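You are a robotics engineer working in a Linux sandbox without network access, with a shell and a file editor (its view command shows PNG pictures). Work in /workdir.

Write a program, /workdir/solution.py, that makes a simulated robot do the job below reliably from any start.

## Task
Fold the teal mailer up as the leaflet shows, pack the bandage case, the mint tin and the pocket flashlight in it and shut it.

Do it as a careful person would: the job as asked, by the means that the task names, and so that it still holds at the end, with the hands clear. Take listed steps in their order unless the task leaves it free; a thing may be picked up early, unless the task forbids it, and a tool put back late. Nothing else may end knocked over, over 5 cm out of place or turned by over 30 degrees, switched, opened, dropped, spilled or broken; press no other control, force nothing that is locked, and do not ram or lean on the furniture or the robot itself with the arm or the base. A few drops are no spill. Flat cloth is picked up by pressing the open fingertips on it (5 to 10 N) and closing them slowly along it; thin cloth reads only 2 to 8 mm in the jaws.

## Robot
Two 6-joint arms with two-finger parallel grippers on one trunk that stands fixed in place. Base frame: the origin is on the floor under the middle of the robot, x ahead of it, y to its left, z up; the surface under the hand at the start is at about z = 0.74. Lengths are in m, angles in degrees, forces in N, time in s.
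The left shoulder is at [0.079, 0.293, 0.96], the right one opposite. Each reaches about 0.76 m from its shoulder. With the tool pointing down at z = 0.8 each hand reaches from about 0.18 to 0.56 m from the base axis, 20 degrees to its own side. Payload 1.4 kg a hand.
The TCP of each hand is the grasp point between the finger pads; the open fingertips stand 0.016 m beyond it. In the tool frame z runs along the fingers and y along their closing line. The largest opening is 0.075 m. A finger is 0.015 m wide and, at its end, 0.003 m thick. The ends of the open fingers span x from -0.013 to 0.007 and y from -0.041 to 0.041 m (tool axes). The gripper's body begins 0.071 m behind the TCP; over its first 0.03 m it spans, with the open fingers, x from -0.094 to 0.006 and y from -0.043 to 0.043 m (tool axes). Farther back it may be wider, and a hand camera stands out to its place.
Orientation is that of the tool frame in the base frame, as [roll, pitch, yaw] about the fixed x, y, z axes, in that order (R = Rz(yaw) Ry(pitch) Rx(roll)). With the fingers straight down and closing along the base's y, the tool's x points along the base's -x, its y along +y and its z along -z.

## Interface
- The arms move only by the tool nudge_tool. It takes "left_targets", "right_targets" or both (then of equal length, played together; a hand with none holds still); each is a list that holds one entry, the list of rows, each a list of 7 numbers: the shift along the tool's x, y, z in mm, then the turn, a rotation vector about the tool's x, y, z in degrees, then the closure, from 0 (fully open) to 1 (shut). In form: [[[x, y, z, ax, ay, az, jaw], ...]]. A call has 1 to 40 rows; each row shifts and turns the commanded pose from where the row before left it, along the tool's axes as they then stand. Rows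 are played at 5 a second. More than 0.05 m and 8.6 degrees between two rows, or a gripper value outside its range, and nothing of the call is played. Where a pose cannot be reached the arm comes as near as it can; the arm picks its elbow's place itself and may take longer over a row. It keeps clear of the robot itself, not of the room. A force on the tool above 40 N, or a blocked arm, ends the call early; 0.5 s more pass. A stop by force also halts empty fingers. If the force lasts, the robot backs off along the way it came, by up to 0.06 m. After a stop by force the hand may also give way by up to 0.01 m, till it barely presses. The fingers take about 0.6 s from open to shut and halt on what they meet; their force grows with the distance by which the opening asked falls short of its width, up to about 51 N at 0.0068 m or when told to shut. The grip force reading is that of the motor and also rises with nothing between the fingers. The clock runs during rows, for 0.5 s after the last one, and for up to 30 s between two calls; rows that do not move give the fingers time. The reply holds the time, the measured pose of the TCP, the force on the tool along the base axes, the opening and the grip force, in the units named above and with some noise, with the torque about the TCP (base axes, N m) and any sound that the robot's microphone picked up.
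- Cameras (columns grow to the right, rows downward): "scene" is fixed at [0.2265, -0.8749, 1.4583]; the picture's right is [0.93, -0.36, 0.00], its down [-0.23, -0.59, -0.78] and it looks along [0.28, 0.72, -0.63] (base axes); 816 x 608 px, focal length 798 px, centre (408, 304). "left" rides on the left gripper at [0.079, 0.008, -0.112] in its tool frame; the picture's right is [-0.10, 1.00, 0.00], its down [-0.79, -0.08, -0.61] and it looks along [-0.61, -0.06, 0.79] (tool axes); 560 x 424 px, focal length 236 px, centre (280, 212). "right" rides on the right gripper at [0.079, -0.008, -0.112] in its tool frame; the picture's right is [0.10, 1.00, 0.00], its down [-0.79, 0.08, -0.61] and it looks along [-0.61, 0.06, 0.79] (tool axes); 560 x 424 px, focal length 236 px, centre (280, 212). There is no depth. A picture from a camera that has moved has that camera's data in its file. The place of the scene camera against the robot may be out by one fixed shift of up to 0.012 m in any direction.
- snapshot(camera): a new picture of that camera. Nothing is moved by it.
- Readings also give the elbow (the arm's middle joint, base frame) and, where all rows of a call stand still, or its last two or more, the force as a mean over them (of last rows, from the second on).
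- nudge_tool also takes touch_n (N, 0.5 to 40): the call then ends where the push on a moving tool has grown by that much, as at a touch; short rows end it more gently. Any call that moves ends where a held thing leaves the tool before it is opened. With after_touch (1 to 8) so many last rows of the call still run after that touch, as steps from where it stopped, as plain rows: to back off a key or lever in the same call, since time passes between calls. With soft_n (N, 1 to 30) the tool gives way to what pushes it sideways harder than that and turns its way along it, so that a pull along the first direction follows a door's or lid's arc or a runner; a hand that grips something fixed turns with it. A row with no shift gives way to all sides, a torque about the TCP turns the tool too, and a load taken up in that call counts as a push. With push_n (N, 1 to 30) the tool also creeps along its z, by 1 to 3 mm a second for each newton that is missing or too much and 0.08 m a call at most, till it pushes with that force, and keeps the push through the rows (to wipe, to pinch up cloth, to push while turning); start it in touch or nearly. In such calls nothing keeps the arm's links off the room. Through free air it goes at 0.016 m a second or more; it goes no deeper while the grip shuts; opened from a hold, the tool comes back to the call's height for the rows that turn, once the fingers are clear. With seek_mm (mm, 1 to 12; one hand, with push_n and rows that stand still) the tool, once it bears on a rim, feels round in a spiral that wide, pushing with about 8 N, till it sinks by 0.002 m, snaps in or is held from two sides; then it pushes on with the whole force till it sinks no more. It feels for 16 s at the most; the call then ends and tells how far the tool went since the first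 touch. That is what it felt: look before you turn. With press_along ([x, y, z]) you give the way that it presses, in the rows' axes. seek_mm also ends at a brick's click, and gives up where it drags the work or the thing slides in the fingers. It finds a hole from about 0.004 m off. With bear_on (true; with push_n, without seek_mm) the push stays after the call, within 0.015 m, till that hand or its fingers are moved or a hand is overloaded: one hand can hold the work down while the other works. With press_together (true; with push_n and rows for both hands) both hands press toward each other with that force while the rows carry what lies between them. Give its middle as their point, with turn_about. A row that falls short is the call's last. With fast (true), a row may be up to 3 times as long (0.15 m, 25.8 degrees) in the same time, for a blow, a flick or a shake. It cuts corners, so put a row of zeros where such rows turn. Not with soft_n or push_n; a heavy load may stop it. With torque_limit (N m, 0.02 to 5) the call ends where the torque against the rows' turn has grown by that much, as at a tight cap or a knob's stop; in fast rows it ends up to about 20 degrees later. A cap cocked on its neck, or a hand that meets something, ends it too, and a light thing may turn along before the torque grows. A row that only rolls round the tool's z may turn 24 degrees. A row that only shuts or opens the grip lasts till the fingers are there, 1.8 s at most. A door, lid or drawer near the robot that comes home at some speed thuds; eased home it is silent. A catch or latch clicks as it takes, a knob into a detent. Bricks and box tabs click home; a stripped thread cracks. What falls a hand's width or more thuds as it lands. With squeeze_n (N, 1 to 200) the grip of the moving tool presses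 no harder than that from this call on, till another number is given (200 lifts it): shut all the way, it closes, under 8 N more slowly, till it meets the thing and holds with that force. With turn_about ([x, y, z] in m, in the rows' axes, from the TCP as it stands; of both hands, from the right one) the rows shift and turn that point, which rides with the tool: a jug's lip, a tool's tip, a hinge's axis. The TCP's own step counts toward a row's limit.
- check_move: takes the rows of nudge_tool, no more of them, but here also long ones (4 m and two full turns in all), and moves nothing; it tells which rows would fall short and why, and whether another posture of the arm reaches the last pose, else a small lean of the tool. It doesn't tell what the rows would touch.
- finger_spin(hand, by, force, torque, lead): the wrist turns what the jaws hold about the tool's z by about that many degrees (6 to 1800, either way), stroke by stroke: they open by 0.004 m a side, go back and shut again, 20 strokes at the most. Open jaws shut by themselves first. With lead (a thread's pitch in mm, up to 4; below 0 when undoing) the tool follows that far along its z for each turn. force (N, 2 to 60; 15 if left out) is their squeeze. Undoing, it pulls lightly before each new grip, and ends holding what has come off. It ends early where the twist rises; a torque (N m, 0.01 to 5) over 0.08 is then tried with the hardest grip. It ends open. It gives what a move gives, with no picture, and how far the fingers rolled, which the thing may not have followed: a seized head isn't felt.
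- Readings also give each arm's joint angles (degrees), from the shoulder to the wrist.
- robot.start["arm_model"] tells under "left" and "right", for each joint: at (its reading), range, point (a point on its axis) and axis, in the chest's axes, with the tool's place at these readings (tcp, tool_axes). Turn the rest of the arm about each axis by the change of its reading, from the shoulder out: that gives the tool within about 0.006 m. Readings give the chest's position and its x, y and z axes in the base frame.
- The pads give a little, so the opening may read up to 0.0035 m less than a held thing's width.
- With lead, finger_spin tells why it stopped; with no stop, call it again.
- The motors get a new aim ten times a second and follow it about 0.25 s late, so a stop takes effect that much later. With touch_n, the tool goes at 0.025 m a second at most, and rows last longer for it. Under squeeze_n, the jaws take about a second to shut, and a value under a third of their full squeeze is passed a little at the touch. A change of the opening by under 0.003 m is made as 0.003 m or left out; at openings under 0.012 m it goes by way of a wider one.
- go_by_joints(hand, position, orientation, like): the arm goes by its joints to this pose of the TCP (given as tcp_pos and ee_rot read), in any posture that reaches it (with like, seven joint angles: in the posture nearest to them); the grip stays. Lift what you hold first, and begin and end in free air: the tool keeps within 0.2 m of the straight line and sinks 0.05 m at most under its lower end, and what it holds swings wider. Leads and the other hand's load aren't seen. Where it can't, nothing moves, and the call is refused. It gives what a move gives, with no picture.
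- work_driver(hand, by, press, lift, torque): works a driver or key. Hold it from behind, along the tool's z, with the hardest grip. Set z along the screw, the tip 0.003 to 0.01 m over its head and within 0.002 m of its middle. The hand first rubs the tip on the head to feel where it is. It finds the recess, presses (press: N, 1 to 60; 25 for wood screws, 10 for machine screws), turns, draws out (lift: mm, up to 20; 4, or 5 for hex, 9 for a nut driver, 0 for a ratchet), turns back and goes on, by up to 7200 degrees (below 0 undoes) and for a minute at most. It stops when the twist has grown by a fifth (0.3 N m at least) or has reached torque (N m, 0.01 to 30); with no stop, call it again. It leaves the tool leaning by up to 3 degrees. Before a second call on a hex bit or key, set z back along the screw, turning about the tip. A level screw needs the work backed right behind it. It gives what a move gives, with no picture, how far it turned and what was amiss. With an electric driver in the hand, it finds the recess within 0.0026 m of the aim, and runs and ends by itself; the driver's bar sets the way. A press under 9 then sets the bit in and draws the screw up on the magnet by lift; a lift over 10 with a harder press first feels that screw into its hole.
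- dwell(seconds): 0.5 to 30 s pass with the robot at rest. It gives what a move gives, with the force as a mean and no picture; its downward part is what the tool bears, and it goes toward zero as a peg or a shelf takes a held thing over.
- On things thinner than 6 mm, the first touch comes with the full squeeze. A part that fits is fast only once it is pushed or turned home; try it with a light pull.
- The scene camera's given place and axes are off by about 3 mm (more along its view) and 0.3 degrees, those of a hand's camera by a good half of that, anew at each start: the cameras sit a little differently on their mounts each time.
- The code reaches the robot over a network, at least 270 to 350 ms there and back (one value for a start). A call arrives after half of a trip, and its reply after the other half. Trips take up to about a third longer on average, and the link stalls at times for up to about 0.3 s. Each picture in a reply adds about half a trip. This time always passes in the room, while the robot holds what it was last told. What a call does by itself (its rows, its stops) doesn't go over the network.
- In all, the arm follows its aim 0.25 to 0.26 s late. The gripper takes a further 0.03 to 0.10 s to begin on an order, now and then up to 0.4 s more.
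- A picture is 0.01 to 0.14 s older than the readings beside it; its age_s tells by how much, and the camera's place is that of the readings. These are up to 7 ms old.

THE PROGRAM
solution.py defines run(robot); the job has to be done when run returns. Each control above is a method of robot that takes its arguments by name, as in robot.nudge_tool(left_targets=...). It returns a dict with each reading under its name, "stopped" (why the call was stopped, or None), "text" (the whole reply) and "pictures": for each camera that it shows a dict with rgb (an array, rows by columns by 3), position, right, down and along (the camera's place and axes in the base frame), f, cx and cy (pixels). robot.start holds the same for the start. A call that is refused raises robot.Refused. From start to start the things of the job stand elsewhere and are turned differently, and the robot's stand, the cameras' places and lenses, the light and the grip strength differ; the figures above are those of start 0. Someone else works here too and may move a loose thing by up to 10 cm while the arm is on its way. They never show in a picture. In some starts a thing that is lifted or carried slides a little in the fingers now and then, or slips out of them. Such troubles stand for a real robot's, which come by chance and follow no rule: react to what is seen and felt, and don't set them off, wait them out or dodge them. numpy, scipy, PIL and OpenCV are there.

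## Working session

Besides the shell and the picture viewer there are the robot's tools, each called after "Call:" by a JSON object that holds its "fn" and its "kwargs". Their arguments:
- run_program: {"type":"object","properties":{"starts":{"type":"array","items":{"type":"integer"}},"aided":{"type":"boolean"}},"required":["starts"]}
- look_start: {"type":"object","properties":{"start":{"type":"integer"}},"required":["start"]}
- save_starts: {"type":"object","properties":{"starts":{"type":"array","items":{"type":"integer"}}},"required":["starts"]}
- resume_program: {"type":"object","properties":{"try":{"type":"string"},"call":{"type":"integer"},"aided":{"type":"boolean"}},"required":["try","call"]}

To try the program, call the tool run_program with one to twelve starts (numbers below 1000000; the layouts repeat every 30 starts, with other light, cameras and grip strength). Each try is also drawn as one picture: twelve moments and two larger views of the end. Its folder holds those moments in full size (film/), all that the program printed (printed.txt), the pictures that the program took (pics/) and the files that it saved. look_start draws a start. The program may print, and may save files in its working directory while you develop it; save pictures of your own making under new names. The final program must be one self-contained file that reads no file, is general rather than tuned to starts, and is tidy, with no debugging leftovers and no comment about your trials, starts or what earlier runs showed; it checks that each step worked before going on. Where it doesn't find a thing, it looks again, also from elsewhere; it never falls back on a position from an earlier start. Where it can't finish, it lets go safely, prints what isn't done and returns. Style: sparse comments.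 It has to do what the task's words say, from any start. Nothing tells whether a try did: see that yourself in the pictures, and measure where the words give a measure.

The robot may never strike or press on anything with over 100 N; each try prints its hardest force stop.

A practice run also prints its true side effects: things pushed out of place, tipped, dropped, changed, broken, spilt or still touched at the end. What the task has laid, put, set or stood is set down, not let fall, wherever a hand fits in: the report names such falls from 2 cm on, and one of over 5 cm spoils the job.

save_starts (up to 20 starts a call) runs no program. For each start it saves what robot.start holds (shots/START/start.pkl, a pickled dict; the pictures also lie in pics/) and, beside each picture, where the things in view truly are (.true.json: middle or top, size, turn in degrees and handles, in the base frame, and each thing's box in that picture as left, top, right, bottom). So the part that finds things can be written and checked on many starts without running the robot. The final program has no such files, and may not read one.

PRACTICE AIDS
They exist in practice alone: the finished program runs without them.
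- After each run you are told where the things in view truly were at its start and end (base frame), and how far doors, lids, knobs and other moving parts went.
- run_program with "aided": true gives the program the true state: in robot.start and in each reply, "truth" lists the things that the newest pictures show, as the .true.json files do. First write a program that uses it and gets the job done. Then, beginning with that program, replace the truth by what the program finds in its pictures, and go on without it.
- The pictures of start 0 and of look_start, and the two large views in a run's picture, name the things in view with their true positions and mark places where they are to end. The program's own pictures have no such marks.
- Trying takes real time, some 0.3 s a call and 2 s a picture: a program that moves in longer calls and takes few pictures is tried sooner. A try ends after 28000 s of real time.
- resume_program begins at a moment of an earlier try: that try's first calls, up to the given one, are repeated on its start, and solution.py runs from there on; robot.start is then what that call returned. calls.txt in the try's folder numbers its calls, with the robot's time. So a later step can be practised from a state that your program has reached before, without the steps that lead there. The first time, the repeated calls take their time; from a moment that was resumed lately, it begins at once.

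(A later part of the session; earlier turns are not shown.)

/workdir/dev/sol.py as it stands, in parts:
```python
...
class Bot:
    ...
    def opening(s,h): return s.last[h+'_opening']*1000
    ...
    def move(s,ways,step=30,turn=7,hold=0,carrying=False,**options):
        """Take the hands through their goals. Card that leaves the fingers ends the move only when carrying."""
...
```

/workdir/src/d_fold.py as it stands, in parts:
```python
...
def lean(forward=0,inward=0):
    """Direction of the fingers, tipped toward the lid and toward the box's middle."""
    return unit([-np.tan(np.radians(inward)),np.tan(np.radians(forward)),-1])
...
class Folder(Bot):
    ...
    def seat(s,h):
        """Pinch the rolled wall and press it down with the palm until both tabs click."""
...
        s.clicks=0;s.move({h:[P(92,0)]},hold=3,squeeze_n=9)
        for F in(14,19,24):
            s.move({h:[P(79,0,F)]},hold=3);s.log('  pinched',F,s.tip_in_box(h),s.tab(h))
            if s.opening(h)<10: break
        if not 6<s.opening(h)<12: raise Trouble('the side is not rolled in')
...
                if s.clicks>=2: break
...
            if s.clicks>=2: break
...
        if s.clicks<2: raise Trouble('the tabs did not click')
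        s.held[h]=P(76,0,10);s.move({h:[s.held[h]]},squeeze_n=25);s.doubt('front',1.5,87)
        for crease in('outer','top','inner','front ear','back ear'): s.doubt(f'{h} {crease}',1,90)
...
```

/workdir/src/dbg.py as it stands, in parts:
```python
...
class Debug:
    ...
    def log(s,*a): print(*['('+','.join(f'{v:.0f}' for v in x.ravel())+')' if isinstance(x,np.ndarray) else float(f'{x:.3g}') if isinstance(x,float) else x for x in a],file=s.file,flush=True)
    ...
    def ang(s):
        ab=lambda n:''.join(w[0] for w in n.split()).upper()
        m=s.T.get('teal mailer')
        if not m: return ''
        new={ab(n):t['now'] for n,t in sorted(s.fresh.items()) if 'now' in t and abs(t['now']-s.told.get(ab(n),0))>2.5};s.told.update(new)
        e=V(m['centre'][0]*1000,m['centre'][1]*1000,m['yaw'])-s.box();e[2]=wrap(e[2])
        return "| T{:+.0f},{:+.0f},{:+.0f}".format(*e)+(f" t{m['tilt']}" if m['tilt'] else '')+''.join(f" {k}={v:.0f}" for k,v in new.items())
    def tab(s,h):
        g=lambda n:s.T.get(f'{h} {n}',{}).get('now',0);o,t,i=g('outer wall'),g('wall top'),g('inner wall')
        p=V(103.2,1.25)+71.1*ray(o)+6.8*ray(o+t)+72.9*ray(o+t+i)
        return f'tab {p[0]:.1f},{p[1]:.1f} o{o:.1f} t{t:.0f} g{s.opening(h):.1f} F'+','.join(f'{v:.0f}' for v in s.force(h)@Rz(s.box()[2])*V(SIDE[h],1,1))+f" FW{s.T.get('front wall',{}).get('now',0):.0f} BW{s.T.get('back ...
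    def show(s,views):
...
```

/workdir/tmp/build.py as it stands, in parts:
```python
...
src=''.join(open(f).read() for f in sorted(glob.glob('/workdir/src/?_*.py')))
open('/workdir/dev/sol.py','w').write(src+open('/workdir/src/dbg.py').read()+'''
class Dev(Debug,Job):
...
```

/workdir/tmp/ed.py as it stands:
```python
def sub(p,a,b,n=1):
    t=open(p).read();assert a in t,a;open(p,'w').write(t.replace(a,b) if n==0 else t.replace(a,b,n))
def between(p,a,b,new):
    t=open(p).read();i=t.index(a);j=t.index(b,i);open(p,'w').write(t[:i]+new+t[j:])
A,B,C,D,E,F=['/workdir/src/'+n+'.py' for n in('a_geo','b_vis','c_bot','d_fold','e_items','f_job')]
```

```bash
cd /workdir
cat > tmp/e.py <<'E'
exec(open('tmp/ed.py').read())
between(D,"        for gap,out in((9.2","        if s.clicks<2: raise","""        for most in(4,6,8,6):
            s.move({h:[P(79,0,8),P(79,14,8,2)]},hold=1,squeeze_n=9);s.log('  free',s.tab(h))
            s.move({h:[P(79,14,8,most)]},hold=1,turn=1);s.log('  roll',most,s.tab(h))
            s.move({h:[P(79,14,24,most)]},hold=2);s.log('  press',s.tab(h))
            for roll in np.arange(most-1.5,-1,-1.5):
                if s.clicks>=2: break
                s.move({h:[P(79,14,24,roll)]},turn=.5);s.log('  back',roll,s.tab(h))
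            if s.clicks>=2: break
        s.move({h:[P(79,14,26)]},hold=3);s.log('  end',s.tab(h))
""")
sub(D,"def P(z,gap,F=0,out=0): return s.at(h,(100,-36,z),lean(40),(0,1,0),1-gap/75,F=(out,0,-F),depth=-71)","def P(z,gap,F=0,roll=0): return s.at(h,(100,-36,z),lean(40,-roll),(0,1,0),1-gap/75,F=-F*UP,depth=-71)")
E
python3 tmp/e.py; tmp/rx 098_start63 295 "s.seat('right')"
```

```text
(no output)
```

Call:
{"fn": "resume_program", "kwargs": {"try": "098_start63", "call": 295, "aided": true}}

```text
start 63: the program ran to its end; ended at 587 s after 32 calls; force stops 0; side effects: welcome box left back ear is still touched; welcome box right side is still touched; welcome box left dust is still touched; welcome box right roll is still touched; picture: runs/102_start63/film.png
truly, at the start (base frame, m): teal mailer middle [0.431, -0.043, 0.741], turned -103.0 degrees; bandage case middle [0.736, 0.201, 0.748], turned 137.0 degrees; teal mailer inside top [0.435, -0.043, 0.743], turned -103.0 degrees; mint tin middle [0.416, 0.267, 0.748], turned 153.0 degrees; pocket flashlight middle [0.615, -0.283, 0.748], turned -153.0 degrees; teal mailer right front ear middle [0.309, -0.145, 0.741], turned to -0.0 degrees (shut 90.0, open 0.0); teal mailer left front ear middle [0.367, 0.104, 0.741], turned to -0.0 degrees (shut 90.0, open 0.0); teal mailer right outer wall middle [0.4, -0.178, 0.741], turned to 0.0 degrees (shut 90.0, open 0.0); teal mailer front wall middle [0.337, -0.02, 0.741], turned to 0.0 degrees (shut 90.0, open 0.0); teal mailer right wall top middle [0.391, -0.216, 0.741], turned to 0.0 degrees (shut 90.0, open 0.0); teal mailer left wall top middle [0.472, 0.131, 0.741], turned to 0.0 degrees (shut 90.0, open 0.0); teal mailer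 left inner wall middle [0.481, 0.168, 0.741], turned to 0.0 degrees (shut 90.0, open 0.0); teal mailer left outer wall middle [0.463, 0.093, 0.741], turned to 0.0 degrees (shut 90.0, open 0.0); teal mailer right inner wall middle [0.382, -0.253, 0.741], turned to 0.0 degrees (shut 90.0, open 0.0); teal mailer right back ear middle [0.495, -0.189, 0.741], turned to 0.0 degrees (shut 90.0, open 0.0); teal mailer back wall middle [0.526, -0.065, 0.741], turned to -0.0 degrees (shut 90.0, open 0.0)
truly, at the end (base frame, m): teal mailer middle [0.416, 0.019, 0.741], turned -87.0 degrees; bandage case middle [0.61, 0.25, 0.748], turned 133.0 degrees; teal mailer inside top [0.42, 0.019, 0.743], turned -87.0 degrees; mint tin middle [0.463, 0.325, 0.748], turned -176.0 degrees; pocket flashlight middle [0.615, -0.283, 0.748], turned -153.0 degrees; teal mailer right outer wall middle [0.422, -0.085, 0.777], turned to 89.7 degrees (shut 90.0, open 0.0); teal mailer right inner wall middle [0.421, -0.076, 0.78], turned to 106.5 degrees (shut 90.0, open 0.0); teal mailer left back ear middle [0.444, 0.128, 0.776], turned to 74.6 degrees (shut 90.0, open 0.0); teal mailer right back ear middle [0.455, -0.079, 0.776], turned to 89.6 degrees (shut 90.0, open 0.0); teal mailer right wall top middle [0.422, -0.082, 0.814], turned to 70.2 degrees (shut 90.0, open 0.0); teal mailer right front ear middle [0.384, -0.083, 0.778], turned to 89.5 degrees (shut 90.0, open 0.0); teal mailer left outer wall middle [0.408, 0.157, 0.742], turned to 0.3 degrees (shut 90.0, open 0.0); teal mailer left front ear middle [0.373, 0.117, 0.778], turned to 88.1 degrees (shut 90.0, open 0.0); teal mailer left wall top middle [0.406, 0.196, 0.742], turned to 1.8 degrees (shut 90.0, open 0.0); teal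 mailer left lid wing middle [0.474, 0.141, 0.873], turned to -2.5 degrees (shut 90.0, open 0.0); teal mailer left inner wall middle [0.404, 0.228, 0.763], turned to 33.6 degrees (shut 90.0, open 0.0)
truly, parts that move: teal mailer right front ear turns from 90 (shut) to 0 (open) degrees: -0 at the start, -0 to 90.5 on the way, 89.5 at the end; teal mailer left front ear turns from 90 (shut) to 0 (open) degrees: -0 at the start, -0 to 88.1 on the way, 88.1 at the end; teal mailer right outer wall turns from 90 (shut) to 0 (open) degrees: 0 at the start, 0 to 90.4 on the way, 89.7 at the end; teal mailer front wall turns from 90 (shut) to 0 (open) degrees: 0 at the start, 0 to 0 on the way, 0 at the end; teal mailer right wall top turns from 90 (shut) to 0 (open) degrees: 0 at the start, 0 to 70.4 on the way, 70.2 at the end; teal mailer left wall top turns from 90 (shut) to 0 (open) degrees: 0 at the start, 0 to 1.8 on the way, 1.8 at the end; teal mailer left inner wall turns from 90 (shut) to 0 (open) degrees: 0 at the start, 0 to 33.6 on the way, 33.6 at the end; teal mailer left outer wall turns from 90 (shut) to 0 (open) degrees: 0 at the start, 0 to 0.4 on the way, 0.3 at the end
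```

```bash
cd /workdir && tmp/lg ''; tmp/rx 098_start79 337 "s.seat('left')"
```

```text
  pinched 14 (99,-37,84) tab 96.8,2.8 o90.4 t60 g8.9 F1,-2,21 FW85 BW91
  free tab 92.5,2.4 o90.3 t65 g14.2 F3,-5,16 FW85 BW91
  roll 4 tab 94.3,2.3 o90.3 t65 g14.2 F3,-4,13 FW85 BW91
  press tab 95.5,2.0 o90.1 t68 g14.2 F1,-2,27 FW85 BW91
  back 2.5 tab 95.6,1.9 o89.9 t69 g13.9 F-1,-1,26 FW85 BW91
  back 1.0 tab 95.4,1.9 o89.9 t69 g13.9 F-1,-1,26 FW85 BW91
  back -0.5 tab 95.6,1.9 o89.9 t70 g13.9 F-2,-2,25 FW85 BW91
  free tab 92.1,2.0 o89.9 t69 g14.4 F3,-3,14 FW85 BW91
  roll 6 tab 93.4,2.0 o89.9 t69 g14.6 F2,-4,15 FW85 BW91
  press tab 94.0,1.9 o89.9 t69 g14.2 F2,-3,26 FW85 BW91
STOP 307 row 4 (right hand): the held thing left the tool; the commanded 
  back 4.5 tab 94.0,1.9 o89.9 t69 g13.9 F-1,0,27 FW85 BW91
  back 3.0 tab 94.0,1.9 o89.8 t70 g13.7 F-1,0,27 FW85 BW91
  back 1.5 tab 94.0,1.9 o89.8 t70 g13.4 F-3,1,24 FW85 BW91
  back 0.0 tab 93.9,1.9 o89.7 t70 g13.2 F-6,2,24 FW85 BW91
  free tab 90.8,2.0 o89.7 t70 g15.4 F2,-1,12 FW85 BW91
  roll 8 tab 94.2,1.9 o90.4 t69 g13.9 F1,-3,13 FW85 BW91
  press tab 94.3,1.9 o90.4 t69 g14.2 F1,-0,26 FW85 BW91
  back 6.5 tab 94.4,1.9 o90.4 t69 g13.4 F-2,1,25 FW85 BW91
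  back 5.0 tab 94.4,1.9 o89.9 t69 g13.2 F-3,0,24 FW85 BW91
  back 3.5 tab 94.5,1.9 o89.8 t70 g12.7 F-2,-0,24 FW85 BW91
  back 2.0 tab 94.4,1.9 o89.8 t70 g12.7 F-4,1,24 FW85 BW91
  back 0.5 tab 94.4,1.8 o89.8 t70 g12.5 F-3,1,24 FW85 BW91
  free tab 92.4,2.0 o89.8 t70 g13.9 F1,-2,12 FW85 BW91
  roll 6 tab 92.5,2.0 o90.4 t69 g14.6 F2,-2,13 FW85 BW91
  press tab 92.7,2.0 o90.4 t69 g14.6 F1,0,26 FW85 BW91
  back 4.5 tab 92.7,2.0 o90.3 t69 g13.9 F-0,0,28 FW85 BW91
  back 3.0 tab 92.6,2.0 o89.8 t70 g13.7 F-2,1,24 FW85 BW91
  back 1.5 tab 92.6,2.0 o89.7 t70 g13.4 F-3,1,25 FW85 BW91
  back 0.0 tab 92.5,2.0 o89.7 t70 g13.4 F-4,-0,25 FW85 BW91
  end tab 92.6,1.9 o89.7 t70 g13.4 F-4,1,26 FW85 BW91
Traceback (most recent call last):
  File "solution.py", line 6, in run
    s.seat('right')
    ~~~~~~^^^^^^^^^
  File "/workdir/dev/sol.py", line 602, in seat
    if s.clicks<2: raise Trouble('the tabs did not click')
                   ^^^^^^^^^^^^^^^^^^^^^^^^^^^^^^^^^^^^^^^
sol.Trouble: the tabs did not click

CK 327 END 586s
```

Call:
{"fn": "resume_program", "kwargs": {"try": "098_start79", "call": 337, "aided": true}}

```text
start 79: the program ran to its end; ended at 660 s after 20 calls; force stops 1, the hardest at 40 N; side effects: welcome box right side is still touched; welcome box right inner is still touched; welcome box left side is still touched; welcome box left inner is still touched; welcome box right roll is still touched; welcome box left roll is still touched; picture: runs/103_start79/film.png
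truly, at the start (base frame, m): teal mailer middle [0.457, -0.034, 0.741], turned 174.0 degrees; bandage case middle [0.385, 0.316, 0.748], turned -177.0 degrees; teal mailer inside top [0.456, -0.038, 0.743], turned 174.0 degrees; mint tin middle [0.431, 0.176, 0.748], turned -14.0 degrees; pocket flashlight middle [0.385, -0.413, 0.748], turned 63.0 degrees; teal mailer right back ear middle [0.319, -0.115, 0.741], turned to 0.0 degrees (shut 90.0, open 0.0); teal mailer right lid wing middle [0.317, -0.213, 0.741], turned to 0.0 degrees (shut 90.0, open 0.0); teal mailer right outer wall middle [0.319, -0.019, 0.741], turned to -0.0 degrees (shut 90.0, open 0.0); teal mailer right wall top middle [0.28, -0.014, 0.741], turned to -0.0 degrees (shut 90.0, open 0.0); teal mailer right inner wall middle [0.242, -0.01, 0.741], turned to -0.0 degrees (shut 90.0, open 0.0); teal mailer back wall middle [0.446, -0.131, 0.741], turned to -0.0 degrees (shut 90.0, open 0.0); teal mailer lid middle [0.435, -0.225, 0.741], turned to -0.0 degrees (shut 90.0, open 0.0); teal mailer right front ear middle [0.341, 0.075, 0.741], turned to -0.0 degrees (shut 90.0, open 0.0); teal mailer tuck flap middle [0.425, -0.317, 0.741], turned to -0.0 degrees (shut 90.0, open 0.0); teal mailer front wall middle [0.467, 0.062, 0.741], turned to 0.0 degrees (shut 90.0, open 0.0); teal mailer left lid wing middle [0.553, -0.239, 0.741], turned to 0.0 degrees (shut 90.0, open 0.0)
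truly, at the end (base frame, m): teal mailer middle [0.407, 0.017, 0.742], turned -90.0 degrees; bandage case middle [0.461, 0.353, 0.748], turned -175.0 degrees; mint tin middle [0.327, 0.391, 0.748], turned 17.0 degrees; pocket flashlight middle [0.385, -0.413, 0.748], turned 63.0 degrees; teal mailer left outer wall middle [0.407, 0.12, 0.778], turned to 90.1 degrees (shut 90.0, open 0.0); teal mailer left inner wall middle [0.407, 0.112, 0.781], turned to 112.4 degrees (shut 90.0, open 0.0); teal mailer right outer wall middle [0.407, -0.087, 0.778], turned to 89.9 degrees (shut 90.0, open 0.0); teal mailer right inner wall middle [0.407, -0.08, 0.778], turned to 90.3 degrees (shut 90.0, open 0.0); teal mailer right back ear middle [0.443, -0.083, 0.778], turned to 89.6 degrees (shut 90.0, open 0.0); teal mailer left back ear middle [0.443, 0.117, 0.778], turned to 90.2 degrees (shut 90.0, open 0.0); teal mailer left front ear middle [0.372, 0.117, 0.777], turned to 89.7 degrees (shut 90.0, open 0.0); teal mailer left wall top middle [0.407, 0.117, 0.815], turned to 64.6 degrees (shut 90.0, open 0.0); teal mailer right wall top middle [0.407, -0.083, 0.813], turned to 90.1 degrees (shut 90.0, open 0.0); teal mailer right front ear middle [0.372, -0.083, 0.777], turned to 89.6 degrees (shut 90.0, open 0.0); teal mailer back wall middle [0.471, 0.017, 0.778], turned to 86.4 degrees (shut 90.0, open 0.0); teal mailer front wall middle [0.344, 0.017, 0.777], turned to 88.0 degrees (shut 90.0, open 0.0)
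truly, parts that move: teal mailer right back ear turns from 90 (shut) to 0 (open) degrees: 0 at the start, 0 to 89.6 on the way, 89.6 at the end; teal mailer right lid wing turns from 90 (shut) to 0 (open) degrees: 0 at the start, 0 to 0.1 on the way, 0.1 at the end; teal mailer right outer wall turns from 90 (shut) to 0 (open) degrees: -0 at the start, -0 to 89.9 on the way, 89.9 at the end; teal mailer right wall top turns from 90 (shut) to 0 (open) degrees: -0 at the start, -0 to 90.3 on the way, 90.1 at the end; teal mailer right inner wall turns from 90 (shut) to 0 (open) degrees: -0 at the start, -0 to 90.4 on the way, 90.3 at the end; teal mailer back wall turns from 90 (shut) to 0 (open) degrees: -0 at the start, -0 to 86.4 on the way, 86.4 at the end; teal mailer lid turns from 90 (shut) to 0 (open) degrees: -0 at the start, -0 to -0 on the way, -0 at the end; teal mailer right front ear turns from 90 (shut) to 0 (open) degrees: -0 at the start, -0 to 89.6 on the way, 89.6 at the end
```

```bash
cd /workdir && tmp/lg ''
```

```text
  pinched 14 (-97,-39,83) tab 94.0,3.2 o90.4 t56 g11.5 F1,-2,20 FW88 BW86
  pinched 19 (-99,-39,82) tab 96.8,2.4 o90.2 t64 g9.2 F0,-3,25 FW88 BW86
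  free tab 91.4,2.0 o90.3 t69 g14.3 F2,-4,13 FW88 BW86
  roll 4 tab 91.8,2.0 o90.3 t69 g14.6 F2,-4,12 FW88 BW86
  press tab 92.1,2.0 o90.4 t69 g13.7 F3,-4,26 FW88 BW86
  back 2.5 tab 92.5,2.0 o90.0 t69 g12.9 F-0,-1,27 FW88 BW86
  back 1.0 tab 92.6,2.0 o89.8 t70 g12.6 F-2,-0,26 FW88 BW86
  back -0.5 tab 92.7,2.0 o89.7 t70 g14.8 F-3,-1,25 FW88 BW86
  free tab 92.8,2.0 o89.8 t70 g15.1 F2,-4,13 FW88 BW86
  roll 6 tab 92.8,2.0 o90.3 t69 g15.7 F1,-4,12 FW88 BW86
  press tab 92.9,1.9 o90.4 t69 g15.1 F3,-3,26 FW88 BW86
STOP 350 row 4 (left hand): the held thing left the tool; the commanded p
  back 4.5 tab 94.8,1.8 o89.9 t70 g12.9 F-2,1,28 FW88 BW86
  back 3.0 tab 94.8,1.8 o89.9 t70 g12.9 F-1,-0,25 FW88 BW86
  back 1.5 tab 94.8,1.9 o89.8 t70 g12.9 F-3,-0,25 FW88 BW86
  back 0.0 tab 94.8,1.8 o89.8 t70 g12.6 F-4,2,24 FW88 BW86
  free tab 92.0,2.0 o89.8 t70 g14.3 F1,-1,10 FW88 BW86
  roll 8 tab 94.3,1.9 o90.4 t69 g13.7 F1,-1,12 FW88 BW86
STOP 357 row 6 (left hand): the force on the tool passed its limit at 40 
^^^^^^^^^^^^^^^^^^
  File "/workdir/dev/sol.py", line 329, in move
    if stop and(carrying or 'held thing left' not in stop): raise Trouble(stop)
                                                            ^^^^^^^^^^^^^^^^^^^
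sol.Trouble: stopped in row 6 (left hand): the force on the tool passed its limit at 40 N (the readings are from after the stop); the commanded pose is now the measured one

CK 357 END 660s
```

```bash
cd /workdir
cat > tmp/e.py <<'E'
exec(open('tmp/ed.py').read())
between(D,"        for most in(4,6,8,6)","        if s.clicks<2: raise","""        for _ in range(3):
            for squeeze in(9,5,3,2,1):
                s.move({h:[P(79,0,24)]},hold=3,squeeze_n=squeeze);s.log('  squeeze',squeeze,s.tab(h),s.last[h+'_gripper_force'])
                if s.clicks>=2: break
            if s.clicks>=2: break
            s.move({h:[P(79,14,26)]},hold=3);s.log('  open',s.tab(h))
            if s.clicks>=2: break
            s.move({h:[P(79,0,8)]},hold=3,squeeze_n=15);s.log('  again',s.tab(h))
        s.move({h:[P(79,14,26)]},hold=3);s.log('  end',s.tab(h))
""")
E
python3 tmp/e.py; tmp/rx 098_start63 295 "s.seat('right')"
```

```text
(no output)
```

Call:
{"fn": "resume_program", "kwargs": {"try": "098_start63", "call": 295, "aided": true}}

```text
start 63: the program ran to its end; ended at 573 s after 24 calls; force stops 0; side effects: welcome box left back ear is still touched; welcome box right side is still touched; welcome box right inner is still touched; welcome box left dust is still touched; welcome box right roll is still touched; picture: runs/104_start63/film.png
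truly, at the start (base frame, m): teal mailer middle [0.431, -0.043, 0.741], turned -103.0 degrees; bandage case middle [0.736, 0.201, 0.748], turned 137.0 degrees; teal mailer inside top [0.435, -0.043, 0.743], turned -103.0 degrees; mint tin middle [0.416, 0.267, 0.748], turned 153.0 degrees; pocket flashlight middle [0.615, -0.283, 0.748], turned -153.0 degrees; teal mailer right front ear middle [0.309, -0.145, 0.741], turned to -0.0 degrees (shut 90.0, open 0.0); teal mailer left front ear middle [0.367, 0.104, 0.741], turned to -0.0 degrees (shut 90.0, open 0.0); teal mailer right outer wall middle [0.4, -0.178, 0.741], turned to 0.0 degrees (shut 90.0, open 0.0); teal mailer front wall middle [0.337, -0.02, 0.741], turned to 0.0 degrees (shut 90.0, open 0.0); teal mailer right wall top middle [0.391, -0.216, 0.741], turned to 0.0 degrees (shut 90.0, open 0.0); teal mailer left wall top middle [0.472, 0.131, 0.741], turned to 0.0 degrees (shut 90.0, open 0.0); teal mailer left inner wall middle [0.481, 0.168, 0.741], turned to 0.0 degrees (shut 90.0, open 0.0); teal mailer left outer wall middle [0.463, 0.093, 0.741], turned to 0.0 degrees (shut 90.0, open 0.0); teal mailer right inner wall middle [0.382, -0.253, 0.741], turned to 0.0 degrees (shut 90.0, open 0.0); teal mailer right back ear middle [0.495, -0.189, 0.741], turned to 0.0 degrees (shut 90.0, open 0.0); teal mailer back wall middle [0.526, -0.065, 0.741], turned to -0.0 degrees (shut 90.0, open 0.0)
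truly, at the end (base frame, m): teal mailer middle [0.416, 0.019, 0.741], turned -87.0 degrees; bandage case middle [0.61, 0.25, 0.748], turned 133.0 degrees; teal mailer inside top [0.42, 0.019, 0.743], turned -87.0 degrees; mint tin middle [0.463, 0.325, 0.748], turned -176.0 degrees; pocket flashlight middle [0.615, -0.283, 0.748], turned -153.0 degrees; teal mailer right inner wall middle [0.42, -0.074, 0.78], turned to 99.7 degrees (shut 90.0, open 0.0); teal mailer right outer wall middle [0.42, -0.085, 0.777], turned to 89.7 degrees (shut 90.0, open 0.0); teal mailer left back ear middle [0.445, 0.127, 0.775], turned to 75.2 degrees (shut 90.0, open 0.0); teal mailer right back ear middle [0.453, -0.08, 0.775], turned to 89.6 degrees (shut 90.0, open 0.0); teal mailer right wall top middle [0.42, -0.082, 0.814], turned to 73.0 degrees (shut 90.0, open 0.0); teal mailer right front ear middle [0.383, -0.083, 0.778], turned to 89.5 degrees (shut 90.0, open 0.0); teal mailer left outer wall middle [0.409, 0.157, 0.742], turned to 0.4 degrees (shut 90.0, open 0.0); teal mailer left front ear middle [0.374, 0.118, 0.778], turned to 88.1 degrees (shut 90.0, open 0.0); teal mailer left wall top middle [0.408, 0.196, 0.742], turned to 1.8 degrees (shut 90.0, open 0.0); teal mailer left lid wing middle [0.473, 0.14, 0.873], turned to -2.5 degrees (shut 90.0, open 0.0); teal mailer left inner wall middle [0.406, 0.228, 0.763], turned to 33.6 degrees (shut 90.0, open 0.0)
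truly, parts that move: teal mailer right front ear turns from 90 (shut) to 0 (open) degrees: -0 at the start, -0 to 90 on the way, 89.5 at the end; teal mailer left front ear turns from 90 (shut) to 0 (open) degrees: -0 at the start, -0 to 88.1 on the way, 88.1 at the end; teal mailer right outer wall turns from 90 (shut) to 0 (open) degrees: 0 at the start, 0 to 90.4 on the way, 89.7 at the end; teal mailer front wall turns from 90 (shut) to 0 (open) degrees: 0 at the start, 0 to 0 on the way, 0 at the end; teal mailer right wall top turns from 90 (shut) to 0 (open) degrees: 0 at the start, 0 to 73.9 on the way, 73 at the end; teal mailer left wall top turns from 90 (shut) to 0 (open) degrees: 0 at the start, 0 to 1.8 on the way, 1.8 at the end; teal mailer left inner wall turns from 90 (shut) to 0 (open) degrees: 0 at the start, 0 to 33.6 on the way, 33.6 at the end; teal mailer left outer wall turns from 90 (shut) to 0 (open) degrees: 0 at the start, 0 to 0.4 on the way, 0.4 at the end
```

```bash
cd /workdir && tmp/lg ''; tmp/rx 098_start79 337 "s.seat('left')"
```

```text
  pinched 14 (99,-37,84) tab 96.8,2.8 o90.4 t60 g8.9 F1,-2,21 FW85 BW91
  squeeze 9 tab 96.8,2.8 o90.3 t60 g8.9 F1,-1,28 FW85 BW91 18.6
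  squeeze 5 tab 96.9,2.7 o90.3 t61 g8.9 F1,-2,28 FW85 BW91 18.8
  squeeze 3 tab 96.9,2.7 o90.3 t61 g8.9 F1,-2,28 FW85 BW91 18.8
  squeeze 2 tab 96.8,2.7 o90.3 t61 g8.9 F1,-1,28 FW85 BW91 18.5
  squeeze 1 tab 96.8,2.7 o90.3 t61 g8.9 F1,-1,28 FW85 BW91 19.1
  open tab 91.5,2.1 o89.7 t70 g13.9 F-2,-3,28 FW85 BW91
  again tab 92.0,2.0 o89.8 t70 g13.0 F3,-4,18 FW85 BW91
  squeeze 9 tab 92.3,2.0 o89.8 t70 g12.7 F1,-2,28 FW85 BW91 10.4
  squeeze 5 tab 97.0,1.8 o90.0 t70 g8.9 F3,-3,28 FW85 BW91 33.3
  squeeze 3 tab 97.0,1.8 o90.0 t70 g8.9 F3,-3,28 FW85 BW91 32.9
  squeeze 2 tab 97.0,1.8 o90.0 t70 g8.9 F2,-3,28 FW85 BW91 33.0
  squeeze 1 tab 97.0,1.8 o90.0 t70 g8.9 F2,-3,28 FW85 BW91 33.2
  open tab 92.4,2.0 o89.7 t70 g13.9 F-0,-2,28 FW85 BW91
  again tab 96.8,1.8 o90.0 t69 g9.1 F3,-4,17 FW85 BW91
  squeeze 9 tab 97.0,1.8 o90.0 t69 g9.1 F1,-3,28 FW85 BW91 10.6
  squeeze 5 tab 96.8,1.8 o90.0 t70 g9.4 F0,-2,27 FW85 BW91 5.6
  squeeze 3 tab 96.8,1.8 o90.0 t70 g9.4 F1,-3,27 FW85 BW91 5.8
  squeeze 2 tab 96.8,1.8 o90.0 t70 g9.6 F1,-2,27 FW85 BW91 5.1
  squeeze 1 tab 96.9,1.8 o90.0 t70 g9.6 F1,-2,27 FW85 BW91 4.6
  open tab 87.0,2.1 o89.5 t74 g17.3 F1,-3,29 FW85 BW91
  again tab 87.3,2.1 o89.7 t73 g16.6 F-0,-2,16 FW85 BW91
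  end tab 87.6,2.1 o89.7 t73 g16.6 F1,-1,27 FW85 BW91
Traceback (most recent call last):
  File "solution.py", line 6, in run
    s.seat('right')
    ~~~~~~^^^^^^^^^
  File "/workdir/dev/sol.py", line 602, in seat
    if s.clicks<2: raise Trouble('the tabs did not click')
                   ^^^^^^^^^^^^^^^^^^^^^^^^^^^^^^^^^^^^^^^
sol.Trouble: the tabs did not click

CK 319 END 573s
```

Call:
{"fn": "resume_program", "kwargs": {"try": "098_start79", "call": 337, "aided": true}}

```text
start 79: the program ran to its end; ended at 640 s after 11 calls; force stops 0; side effects: welcome box right side is still touched; welcome box right inner is still touched; welcome box left side is still touched; welcome box left inner is still touched; welcome box right roll is still touched; welcome box left roll is still touched; picture: runs/105_start79/film.png
truly, at the start (base frame, m): teal mailer middle [0.457, -0.034, 0.741], turned 174.0 degrees; bandage case middle [0.385, 0.316, 0.748], turned -177.0 degrees; teal mailer inside top [0.456, -0.038, 0.743], turned 174.0 degrees; mint tin middle [0.431, 0.176, 0.748], turned -14.0 degrees; pocket flashlight middle [0.385, -0.413, 0.748], turned 63.0 degrees; teal mailer right back ear middle [0.319, -0.115, 0.741], turned to 0.0 degrees (shut 90.0, open 0.0); teal mailer right lid wing middle [0.317, -0.213, 0.741], turned to 0.0 degrees (shut 90.0, open 0.0); teal mailer right outer wall middle [0.319, -0.019, 0.741], turned to -0.0 degrees (shut 90.0, open 0.0); teal mailer right wall top middle [0.28, -0.014, 0.741], turned to -0.0 degrees (shut 90.0, open 0.0); teal mailer right inner wall middle [0.242, -0.01, 0.741], turned to -0.0 degrees (shut 90.0, open 0.0); teal mailer back wall middle [0.446, -0.131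, 0.741], turned to -0.0 degrees (shut 90.0, open 0.0); teal mailer lid middle [0.435, -0.225, 0.741], turned to -0.0 degrees (shut 90.0, open 0.0); teal mailer right front ear middle [0.341, 0.075, 0.741], turned to -0.0 degrees (shut 90.0, open 0.0); teal mailer tuck flap middle [0.425, -0.317, 0.741], turned to -0.0 degrees (shut 90.0, open 0.0); teal mailer front wall middle [0.467, 0.062, 0.741], turned to 0.0 degrees (shut 90.0, open 0.0); teal mailer left lid wing middle [0.553, -0.239, 0.741], turned to 0.0 degrees (shut 90.0, open 0.0)
truly, at the end (base frame, m): teal mailer middle [0.402, 0.019, 0.741], turned -89.0 degrees; bandage case middle [0.461, 0.353, 0.748], turned -175.0 degrees; mint tin middle [0.327, 0.391, 0.748], turned 17.0 degrees; pocket flashlight middle [0.385, -0.413, 0.748], turned 63.0 degrees; teal mailer left outer wall middle [0.401, 0.122, 0.777], turned to 90.3 degrees (shut 90.0, open 0.0); teal mailer left inner wall middle [0.402, 0.115, 0.777], turned to 89.1 degrees (shut 90.0, open 0.0); teal mailer right outer wall middle [0.404, -0.085, 0.777], turned to 89.6 degrees (shut 90.0, open 0.0); teal mailer right inner wall middle [0.403, -0.078, 0.778], turned to 90.3 degrees (shut 90.0, open 0.0); teal mailer right back ear middle [0.438, -0.081, 0.777], turned to 89.5 degrees (shut 90.0, open 0.0); teal mailer left back ear middle [0.436, 0.119, 0.777], turned to 90.0 degrees (shut 90.0, open 0.0); teal mailer left front ear middle [0.367, 0.118, 0.777], turned to 90.0 degrees (shut 90.0, open 0.0); teal mailer left wall top middle [0.402, 0.118, 0.812], turned to 91.3 degrees (shut 90.0, open 0.0); teal mailer right wall top middle [0.403, -0.081, 0.813], turned to 90.1 degrees (shut 90.0, open 0.0); teal mailer right front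 ear middle [0.369, -0.082, 0.777], turned to 89.5 degrees (shut 90.0, open 0.0); teal mailer back wall middle [0.465, 0.019, 0.777], turned to 88.2 degrees (shut 90.0, open 0.0); teal mailer right lid wing middle [0.471, -0.099, 0.873], turned to 0.1 degrees (shut 90.0, open 0.0)
truly, parts that move: teal mailer right back ear turns from 90 (shut) to 0 (open) degrees: 0 at the start, 0 to 89.5 on the way, 89.5 at the end; teal mailer right lid wing turns from 90 (shut) to 0 (open) degrees: 0 at the start, 0 to 0.1 on the way, 0.1 at the end; teal mailer right outer wall turns from 90 (shut) to 0 (open) degrees: -0 at the start, -0 to 89.6 on the way, 89.6 at the end; teal mailer right wall top turns from 90 (shut) to 0 (open) degrees: -0 at the start, -0 to 90.3 on the way, 90.1 at the end; teal mailer right inner wall turns from 90 (shut) to 0 (open) degrees: -0 at the start, -0 to 90.3 on the way, 90.3 at the end; teal mailer back wall turns from 90 (shut) to 0 (open) degrees: -0 at the start, -0 to 88.2 on the way, 88.2 at the end; teal mailer lid turns from 90 (shut) to 0 (open) degrees: -0 at the start, -0 to -0 on the way, -0 at the end; teal mailer right front ear turns from 90 (shut) to 0 (open) degrees: -0 at the start, -0 to 89.5 on the way, 89.5 at the end
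```

```bash
cd /workdir && tmp/lg ''
```

```text
  pinched 14 (-98,-38,83) tab 94.2,3.2 o90.4 t57 g11.5 F1,-3,20 FW88 BW86
  pinched 19 (-99,-39,82) tab 96.8,2.3 o90.2 t65 g9.2 F1,-3,25 FW88 BW86
  squeeze 9 tab 96.8,2.1 o90.1 t67 g9.2 F-0,-3,27 FW88 BW86 6.3
  squeeze 5 tab 96.9,1.9 o90.0 t69 g9.2 F-0,-2,27 FW88 BW86 6.3
  squeeze 3 tab 96.8,1.8 o90.0 t70 g9.2 F-0,-2,27 FW88 BW86 7.1
  squeeze 2 tab 96.8,1.5 o89.9 t73 g9.2 F0,-3,26 FW88 BW86 5.8
  squeeze 1 tab 97.0,1.0 o89.8 t77 g9.5 F-1,-2,26 FW88 BW86 4.9
EXTRA 346 heard click, click
  open tab 96.8,-0.7 o89.8 t91 g14.3 F-0,-1,27 FW88 BW88
  end tab 96.9,-0.7 o89.7 t91 g14.3 F-0,-1,28 FW88 BW88
CK 348 END 640s
```

```bash
cd /workdir
cat > tmp/e.py <<'E'
exec(open('tmp/ed.py').read())
sub('/workdir/src/dbg.py',"abs(t['now']-s.told.get(ab(n),0))>2.5}","abs(t['now']-s.told.get(ab(n),0))>(.7 if ab(n)=='FW' and 75<t['now']<100 else 2.5)}")
sub('/workdir/src/dbg.py',"t{t:.0f} g{s.opening(h):.1f} F'","t{t:.0f} g{s.opening(h):.1f}/{s.last[h+\"_gripper_force\"]:.0f} F'")
between(D,"        for _ in range(3):\n            for squeeze in(9,5","        if s.clicks<2: raise","""        for gap in(9.5,9.8,9.2,10.1,9.5,9.8):
            s.move({h:[P(81,13,0)]},hold=1,squeeze_n=25);s.move({h:[P(81,gap,0)]},hold=2);s.log('  gap',gap,s.tab(h))
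            for _ in range(3):
                s.move({h:[P(79,gap,25)]},hold=6);s.log('  press',s.tab(h))
                if s.clicks>=2: break
            s.move({h:[P(79,14,26)]},hold=3);s.log('  open',s.tab(h))
            if s.clicks>=2: break
""")
E
python3 tmp/e.py; tmp/rx 098_start63 251 "s.told['FW']=0;s.raise_back();s.log(s.ang());s.roll_side('right');s.hold_back(90);s.log(s.ang());s.seat('right')"
```

```text
(no output)
```

Call:
{"fn": "resume_program", "kwargs": {"try": "098_start63", "call": 251, "aided": true}}

```text
start 63: the program ran to its end; ended at 541 s after 50 calls; force stops 1, the hardest at 40 N; side effects: welcome box left back ear is still touched; welcome box right side is still touched; welcome box right inner is still touched; welcome box left dust is still touched; welcome box right roll is still touched; picture: runs/106_start63/film.png
truly, at the start (base frame, m): teal mailer middle [0.431, -0.043, 0.741], turned -103.0 degrees; bandage case middle [0.736, 0.201, 0.748], turned 137.0 degrees; teal mailer inside top [0.435, -0.043, 0.743], turned -103.0 degrees; mint tin middle [0.416, 0.267, 0.748], turned 153.0 degrees; pocket flashlight middle [0.615, -0.283, 0.748], turned -153.0 degrees; teal mailer right front ear middle [0.309, -0.145, 0.741], turned to -0.0 degrees (shut 90.0, open 0.0); teal mailer left front ear middle [0.367, 0.104, 0.741], turned to -0.0 degrees (shut 90.0, open 0.0); teal mailer right outer wall middle [0.4, -0.178, 0.741], turned to 0.0 degrees (shut 90.0, open 0.0); teal mailer front wall middle [0.337, -0.02, 0.741], turned to 0.0 degrees (shut 90.0, open 0.0); teal mailer right wall top middle [0.391, -0.216, 0.741], turned to 0.0 degrees (shut 90.0, open 0.0); teal mailer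 left wall top middle [0.472, 0.131, 0.741], turned to 0.0 degrees (shut 90.0, open 0.0); teal mailer left inner wall middle [0.481, 0.168, 0.741], turned to 0.0 degrees (shut 90.0, open 0.0); teal mailer left outer wall middle [0.463, 0.093, 0.741], turned to 0.0 degrees (shut 90.0, open 0.0); teal mailer right inner wall middle [0.382, -0.253, 0.741], turned to 0.0 degrees (shut 90.0, open 0.0); teal mailer right back ear middle [0.495, -0.189, 0.741], turned to 0.0 degrees (shut 90.0, open 0.0); teal mailer back wall middle [0.526, -0.065, 0.741], turned to -0.0 degrees (shut 90.0, open 0.0)
truly, at the end (base frame, m): teal mailer middle [0.416, 0.021, 0.741], turned -88.0 degrees; bandage case middle [0.61, 0.25, 0.748], turned 133.0 degrees; teal mailer inside top [0.42, 0.021, 0.743], turned -88.0 degrees; mint tin middle [0.463, 0.325, 0.748], turned -176.0 degrees; pocket flashlight middle [0.615, -0.283, 0.748], turned -153.0 degrees; teal mailer right inner wall middle [0.418, -0.076, 0.777], turned to 89.2 degrees (shut 90.0, open 0.0); teal mailer right outer wall middle [0.419, -0.082, 0.777], turned to 90.3 degrees (shut 90.0, open 0.0); teal mailer left back ear middle [0.447, 0.129, 0.776], turned to 75.3 degrees (shut 90.0, open 0.0); teal mailer right back ear middle [0.452, -0.078, 0.776], turned to 89.9 degrees (shut 90.0, open 0.0); teal mailer right wall top middle [0.418, -0.079, 0.812], turned to 91.2 degrees (shut 90.0, open 0.0); teal mailer right front ear middle [0.383, -0.08, 0.777], turned to 90.0 degrees (shut 90.0, open 0.0); teal mailer left front ear middle [0.378, 0.12, 0.777], turned to 88.1 degrees (shut 90.0, open 0.0); teal mailer left outer wall middle [0.412, 0.16, 0.742], turned to 0.3 degrees (shut 90.0, open 0.0); teal mailer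 left wall top middle [0.41, 0.199, 0.742], turned to 1.9 degrees (shut 90.0, open 0.0); teal mailer left lid wing middle [0.475, 0.141, 0.873], turned to -1.4 degrees (shut 90.0, open 0.0); teal mailer left inner wall middle [0.409, 0.23, 0.763], turned to 33.6 degrees (shut 90.0, open 0.0)
truly, parts that move: teal mailer right front ear turns from 90 (shut) to 0 (open) degrees: -0 at the start, -76.1 to 163.2 on the way, 90 at the end; teal mailer left front ear turns from 90 (shut) to 0 (open) degrees: -0 at the start, -76.1 to 163.5 on the way, 88.1 at the end; teal mailer right outer wall turns from 90 (shut) to 0 (open) degrees: 0 at the start, 0 to 90.4 on the way, 90.3 at the end; teal mailer front wall turns from 90 (shut) to 0 (open) degrees: 0 at the start, 0 to 161.1 on the way, 87.1 at the end; teal mailer right wall top turns from 90 (shut) to 0 (open) degrees: 0 at the start, -0.6 to 91.3 on the way, 91.2 at the end; teal mailer left wall top turns from 90 (shut) to 0 (open) degrees: 0 at the start, 0 to 14 on the way, 1.9 at the end; teal mailer left inner wall turns from 90 (shut) to 0 (open) degrees: 0 at the start, 0 to 70.9 on the way, 33.6 at the end; teal mailer left outer wall turns from 90 (shut) to 0 (open) degrees: 0 at the start, 0 to 1.4 on the way, 0.3 at the end
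```

```bash
cd /workdir && tmp/lg ''
```

```text
look 254 glance 0.7% (390,-3,-89)  | T+7,+3,+0 FW=88
  pinch (2,-1,4) 2.2 | T+7,+2,+0 LBE=98
  swung (4,-1,3) | T+6,+3,+1 BW=49 LBE=75
look 262 glance 0.5% (389,-3,-88) back=49 lbe=77 | T+7,+3,+0
  pinch (0,2,4) 2.2 | T+7,+3,+0 RBE=97
  swung (2,0,2) | T+6,+3,-1 BW=92
look 271 glance 1.1% (388,-2,-89) back=92 | T+7,+2,+0
  pinch (-1,0,1) 2.2 | T+8,+3,-1 LBE=78 RBE=95
| T+7,-1,-1 BW=85
look 281 glance 1.1% (407,17,-91) back=85 | T+5,+2,+1
  follow (188,18,37) (-0,-0,-1) 18.0 | T+4,+4,-0 RIW=45 ROW=13 RWT=8
  follow (167,17,70) (0,1,1) 37.2 | T+4,+4,-0 RIW=39 ROW=39
  follow (128,16,95) (3,2,0) 55.9 | T+3,+5,-1 ROW=66
  follow (86,16,97) (-3,2,8) 62.9 | T+3,+5,-1 ROW=90
  follow (55,21,103) (2,-3,-1) 62.9 | T+3,+5,-1 RIW=56 RWT=13
  follow (45,2,51) (4,16,15) 59.0 | T+2,+6,-1 RIW=110
  follow (44,3,53) (5,15,13) 58.3 | T+2,+6,-1 RWT=10
  follow (49,12,55) (0,6,10) 58.3 | T+5,+4,-0 LLW=-3
  follow (62,18,38) (2,-0,4) 42.7 | T+7,+3,+1 RBE=89 RIW=132
  follow (78,17,29) (6,1,1) 29.0 | T+7,+3,+1 RIW=138 RWT=18
  in (1,-6,1) 29.0 | T+7,+3,+1
| T+7,+3,+1
  pinched 14 (97,-37,84) tab 95.8,2.4 o90.2 t64 g10.6/0 F1,-3,21 FW87 BW87
  pinched 19 (98,-37,82) tab 96.9,1.9 o90.3 t69 g9.1/20 F1,-2,25 FW87 BW87
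  gap 9.5 tab 96.8,2.0 o90.3 t68 g9.1/13 F1,-1,4 FW87 BW87
EXTRA 299 heard click, click
  press tab 96.9,-0.7 o90.3 t91 g9.1/23 F-1,-2,26 FW87 BW87
  open tab 96.5,-0.6 o89.6 t91 g13.9/0 F-2,-1,26 FW87 BW87
CK 301 END 541s
```

```bash
cd /workdir
tmp/lg '/== place the blank/,/== fold the left back ear/!d' 098_start63 | cut -c1-150; tmp/lg '/== fold the front wall/,/== shift/!d' 098_start69 | cut -c1-150;  tmp/lg '/== choose/,/look 9/!d' 098_start76 | cut -c1-150
```

```text
== place the blank 66 cpu14
CK 66 place the blank 120s
  stroke (0, 1) 50 (423,-46,-103) (435,0,-90)
look 69 stroke 0.0% (423,-46,-103)  | T+8,+3,-0
  slid (4,-5,0) (-2,-1,-2)
look 75 stroke 0.4% (434,-11,-94)  | T+8,+3,-1
  stroke (0, 1) 50 (434,-11,-94) (435,0,-90)
look 78 stroke 0.0% (435,-10,-94)  | T+7,+2,-1
  slid (4,-2,1) (-0,-2,-1)
look 84 stroke 0.4% (435,-1,-91)  | T+8,+2,-0
look 88 achieve 0.8% (435,-1,-91)  | T+8,+2,-0
== fold the front wall 88 cpu16
CK 88 fold the front 147s
look 91 glance 0.5% (435,-1,-91)  | T+8,+2,-0
  pry 0.4 56.9 (-0,-105,1) | T+7,+2,-0
  pry 0.52 59.3 (-0,-97,1) | T+7,+2,-0
  pried 27 57.8 (0,-0,-0) | T+7,+2,-0 FW=26
look 101 pry 0.9% (441,1,-91) front=6 | T+8,+2,+0 FW=7
CK 101 pried 175s
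look 105 glance 1.2% (441,1,-91)  | T+8,+2,+0
  under (53,61) (5,-4,1) | T+9,+2,+0 FW=60
  flat (46,161) | T+10,+2,+0 FW=161 LFE=-76 RFE=-76
look 114 achieve 1.2% (443,1,-91) front=87 lfe=-35 rfe=-38 | T+8,+2,-0 FW=87 LFE=-38 RFE=-38
== shift the blank 114 cpu17
CK 114 shift the blank 206s
  stroke (0, 1) 50 (443,1,-91) (385,0,-90)
look 117 stroke 0.2% (443,1,-91)  | T+8,+2,-0
STOP 118 row 7 (left hand): the force on the tool passed its limit at 40 
TROUBLE stopped in row 7 (left hand): the force on the too | T+7,+2,-0
  searched 0.0121 0.0121 (443,-5,-90)
look 124 achieve 1.2% (443,1,-91)  | T+8,-4,+1
CK 124 shift the blank 224s
  stroke (0, 1) 50 (443,1,-91) (385,0,-90)
look 127 stroke 0.1% (443,1,-91)  | T+8,-4,+1
  slid (2,1,-1) (5,1,-0)
look 133 stroke 0.6% (399,-4,-90)  | T+7,-0,+1
  stroke (0, 1) 50 (399,-4,-90) (385,0,-90)
look 136 stroke 0.1% (399,-4,-90)  | T+7,-0,+1
  slid (4,-1,1) (4,-2,-1)
look 142 stroke 0.6% (386,-1,-90)  | T+7,+1,-0
look 146 achieve 0.8% (386,-1,-90)  | T+7,+1,-0
== fold the left front ear 146 cpu20
CK 146 fold the left front ear 250s
look 150 glance 0.9% (386,-2,-90)  | T+7,+2,-0
  pinched 2.2 | T+7,+2,-0 LFE=10
  swept 2.4 | T+10,+2,-2 FW=84 LFE=164
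look 158 achieve 0.9% (387,-2,-92) lfe=90 | T+8,+2,-0 FW=87 LFE=88
== fold the right front ear 158 cpu21
CK 158 fold the right front ear 280s
look 162 glance 0.9% (387,-2,-92)  | T+8,+2,-0
  pinched 2.2 | T+7,+2,-1 RFE=11
  swept 2.4 | T+12,+1,+4 FW=84 RFE=163
look 170 achieve 0.9% (389,-2,-89) rfe=90 | T+8,+2,-1 FW=88 RFE=88
== fold the left back ear 170 cpu22
== fold the front wall 76 cpu10
CK 76 fold the front 118s
look 79 glance 0.0% (417,-0,-92)  | T+7,+1,+1
  pry 0.4 56.9 (-2,-104,-1) | T+7,+1,-0
  pry 0.52 64.8 (-2,-94,-1) | T+7,+1,-0
STOP 87 row 13 (right hand): the force on the tool passed its limit at 4
TROUBLE stopped in row 13 (right hand): the force on the t | T+8,+1,-0 FW=27
  scan front 0.316 10 0.48582458
look 93 achieve 0.0% (417,-1,-92) front=7 | T+9,+2,-0 FW=8
CK 93 fold the front 155s
CK 93 pried 155s
look 97 glance 0.4% (417,-0,-92)  | T+9,+1,-0
  under (55,37) (23,5,14) | T+20,+1,+3 FW=31
  flat (18,-177) | T+28,+0,+5 FW=82
  scan front 90.0 50 3.5316544
  scan left front ear -40.0 -5 2.3673477
  scan right front ear -40.0 0 2.8639603
  searched 0.0511 0.0 (438,-2,-87)
look 106 achieve 0.0% (438,-2,-87) front=43 | T+6,+1,-0 FW=44
CK 106 fold the front 187s
  stroke (0, 1) 50 (438,-2,-87) (420,0,-90)
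look 109 stroke 0.1% (438,-2,-87)  | T+6,+1,-0
  slid (0,1,1) (-10,-3,-0)
look 115 stroke 0.1% (429,-1,-88)  | T+6,+1,-0
CK 115 pried 200s
look 119 glance 0.5% (429,-1,-88)  | T+6,+1,-0
  under (44,70) (-6,-7,5) | T+6,+1,-0 FW=69
  flat (36,158) | T+6,+1,-0 FW=158 LFE=-65 RFE=-65
look 128 achieve 0.0% (429,-1,-88) front=86 lfe=-36 rfe=-37 | T+6,+1,-0 FW=86 LFE=-38 RFE=-38
== shift the blank 128 cpu15
== choose a place to work 11 cpu6
poses 228.0 (420,50,-96) (355,70,-86)
== clear the place 11 cpu6
CK 11 move the bandage case aside 15s
look 13 sight 0.1% (276,-4,-113)  | T+9,+6,-0
  sight bandage case (517,179,2) 0.867 T+12,+4,+0 z0
  down {'turn': 0, 'tilt': 10, 'slant': 0} (3,-1,4) (1,1,4)
  picked 51.5 (4,-1,6) T+11,+6,-1 z23 tilt1
  spot (415,435,21)
  put (2,0,2) (1,-0,4) 51.5
look 28 achieve 0.0% (276,-4,-113)  | T+9,+6,-0
== place the blank 28 cpu8
CK 28 place the blank 45s
  stroke (0, 9) 40 (276,-4,-113) (420,50,-96)
look 31 stroke 0.0% (274,-3,-112)  | T+11,+5,-1
  slid (7,-6,4) (-4,-2,-11)
look 37 stroke 0.5% (384,39,-98)  | T+2,+3,-1
  stroke (0, 1) 50 (384,39,-98) (420,50,-96)
look 40 stroke 0.0% (378,41,-98)  | T+8,+1,-1
  slid (-12,-3,3) (-0,0,-3)
look 46 stroke 0.0% (403,52,-98)  | T+12,-2,-0
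  stroke (0, 1) 50 (403,52,-98) (420,50,-96)
look 49 stroke 0.0% (403,52,-98)  | T+12,-2,-0
  slid (-9,-1,2) (0,3,-2)
look 55 stroke 0.1% (418,50,-98)  | T+11,-2,-0
look 59 achieve 0.0% (417,51,-97)  | T+12,-3,-1
== fold the front wall 59 cpu10
CK 59 fold the front 83s
look 62 glance 0.0% (414,53,-97)  | T+15,-5,-1
  pry 0.4 57.2 (4,-103,-2) | T+16,-5,-1
  pry 0.52 60.8 (4,-94,-3) | T+17,-5,-1
  pried 33 59.0 (-2,1,7) | T+17,-5,-1 FW=32
look 75 pry 0.1% (419,53,-97) front=8 | T+16,-6,-1 FW=9
CK 75 pried 115s
look 79 glance 0.5% (420,54,-97)  | T+15,-7,-1
  under (53,66) (0,-6,-1) | T+15,-7,-1 FW=66
  flat (43,156) | T+15,-7,-1 FW=161 LFE=-77 RFE=-77
EXTRA 83 right hand out of reach, approached as far as the arm can row 14 (row 14: the arm would meet the other arm; short by 0.024 m and 0.0 degrees)
TROUBLE a pose is out of reach | T+15,-7,-1 FW=87 LFE=-39 RFE=-39
EXTRA 84 right hand out of reach, approached as far as the arm can row 7 (row 7: the arm would meet the other arm; short by 0.021 m and 1.0 degrees)
  scan front 8.18 75 21.351948
  scan left front ear -0.23 -25 0.59620285
  scan right front ear -0.153 -25 0.9670181
look 89 achieve 0.1% (421,54,-97) front=76 lfe=-29 rfe=-28 | T+15,-6,-1
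CK 89 fold the front 152s
CK 89 pried 152s
look 93 glance 0.4% (421,56,-97)  | T+15,-8,-1
```

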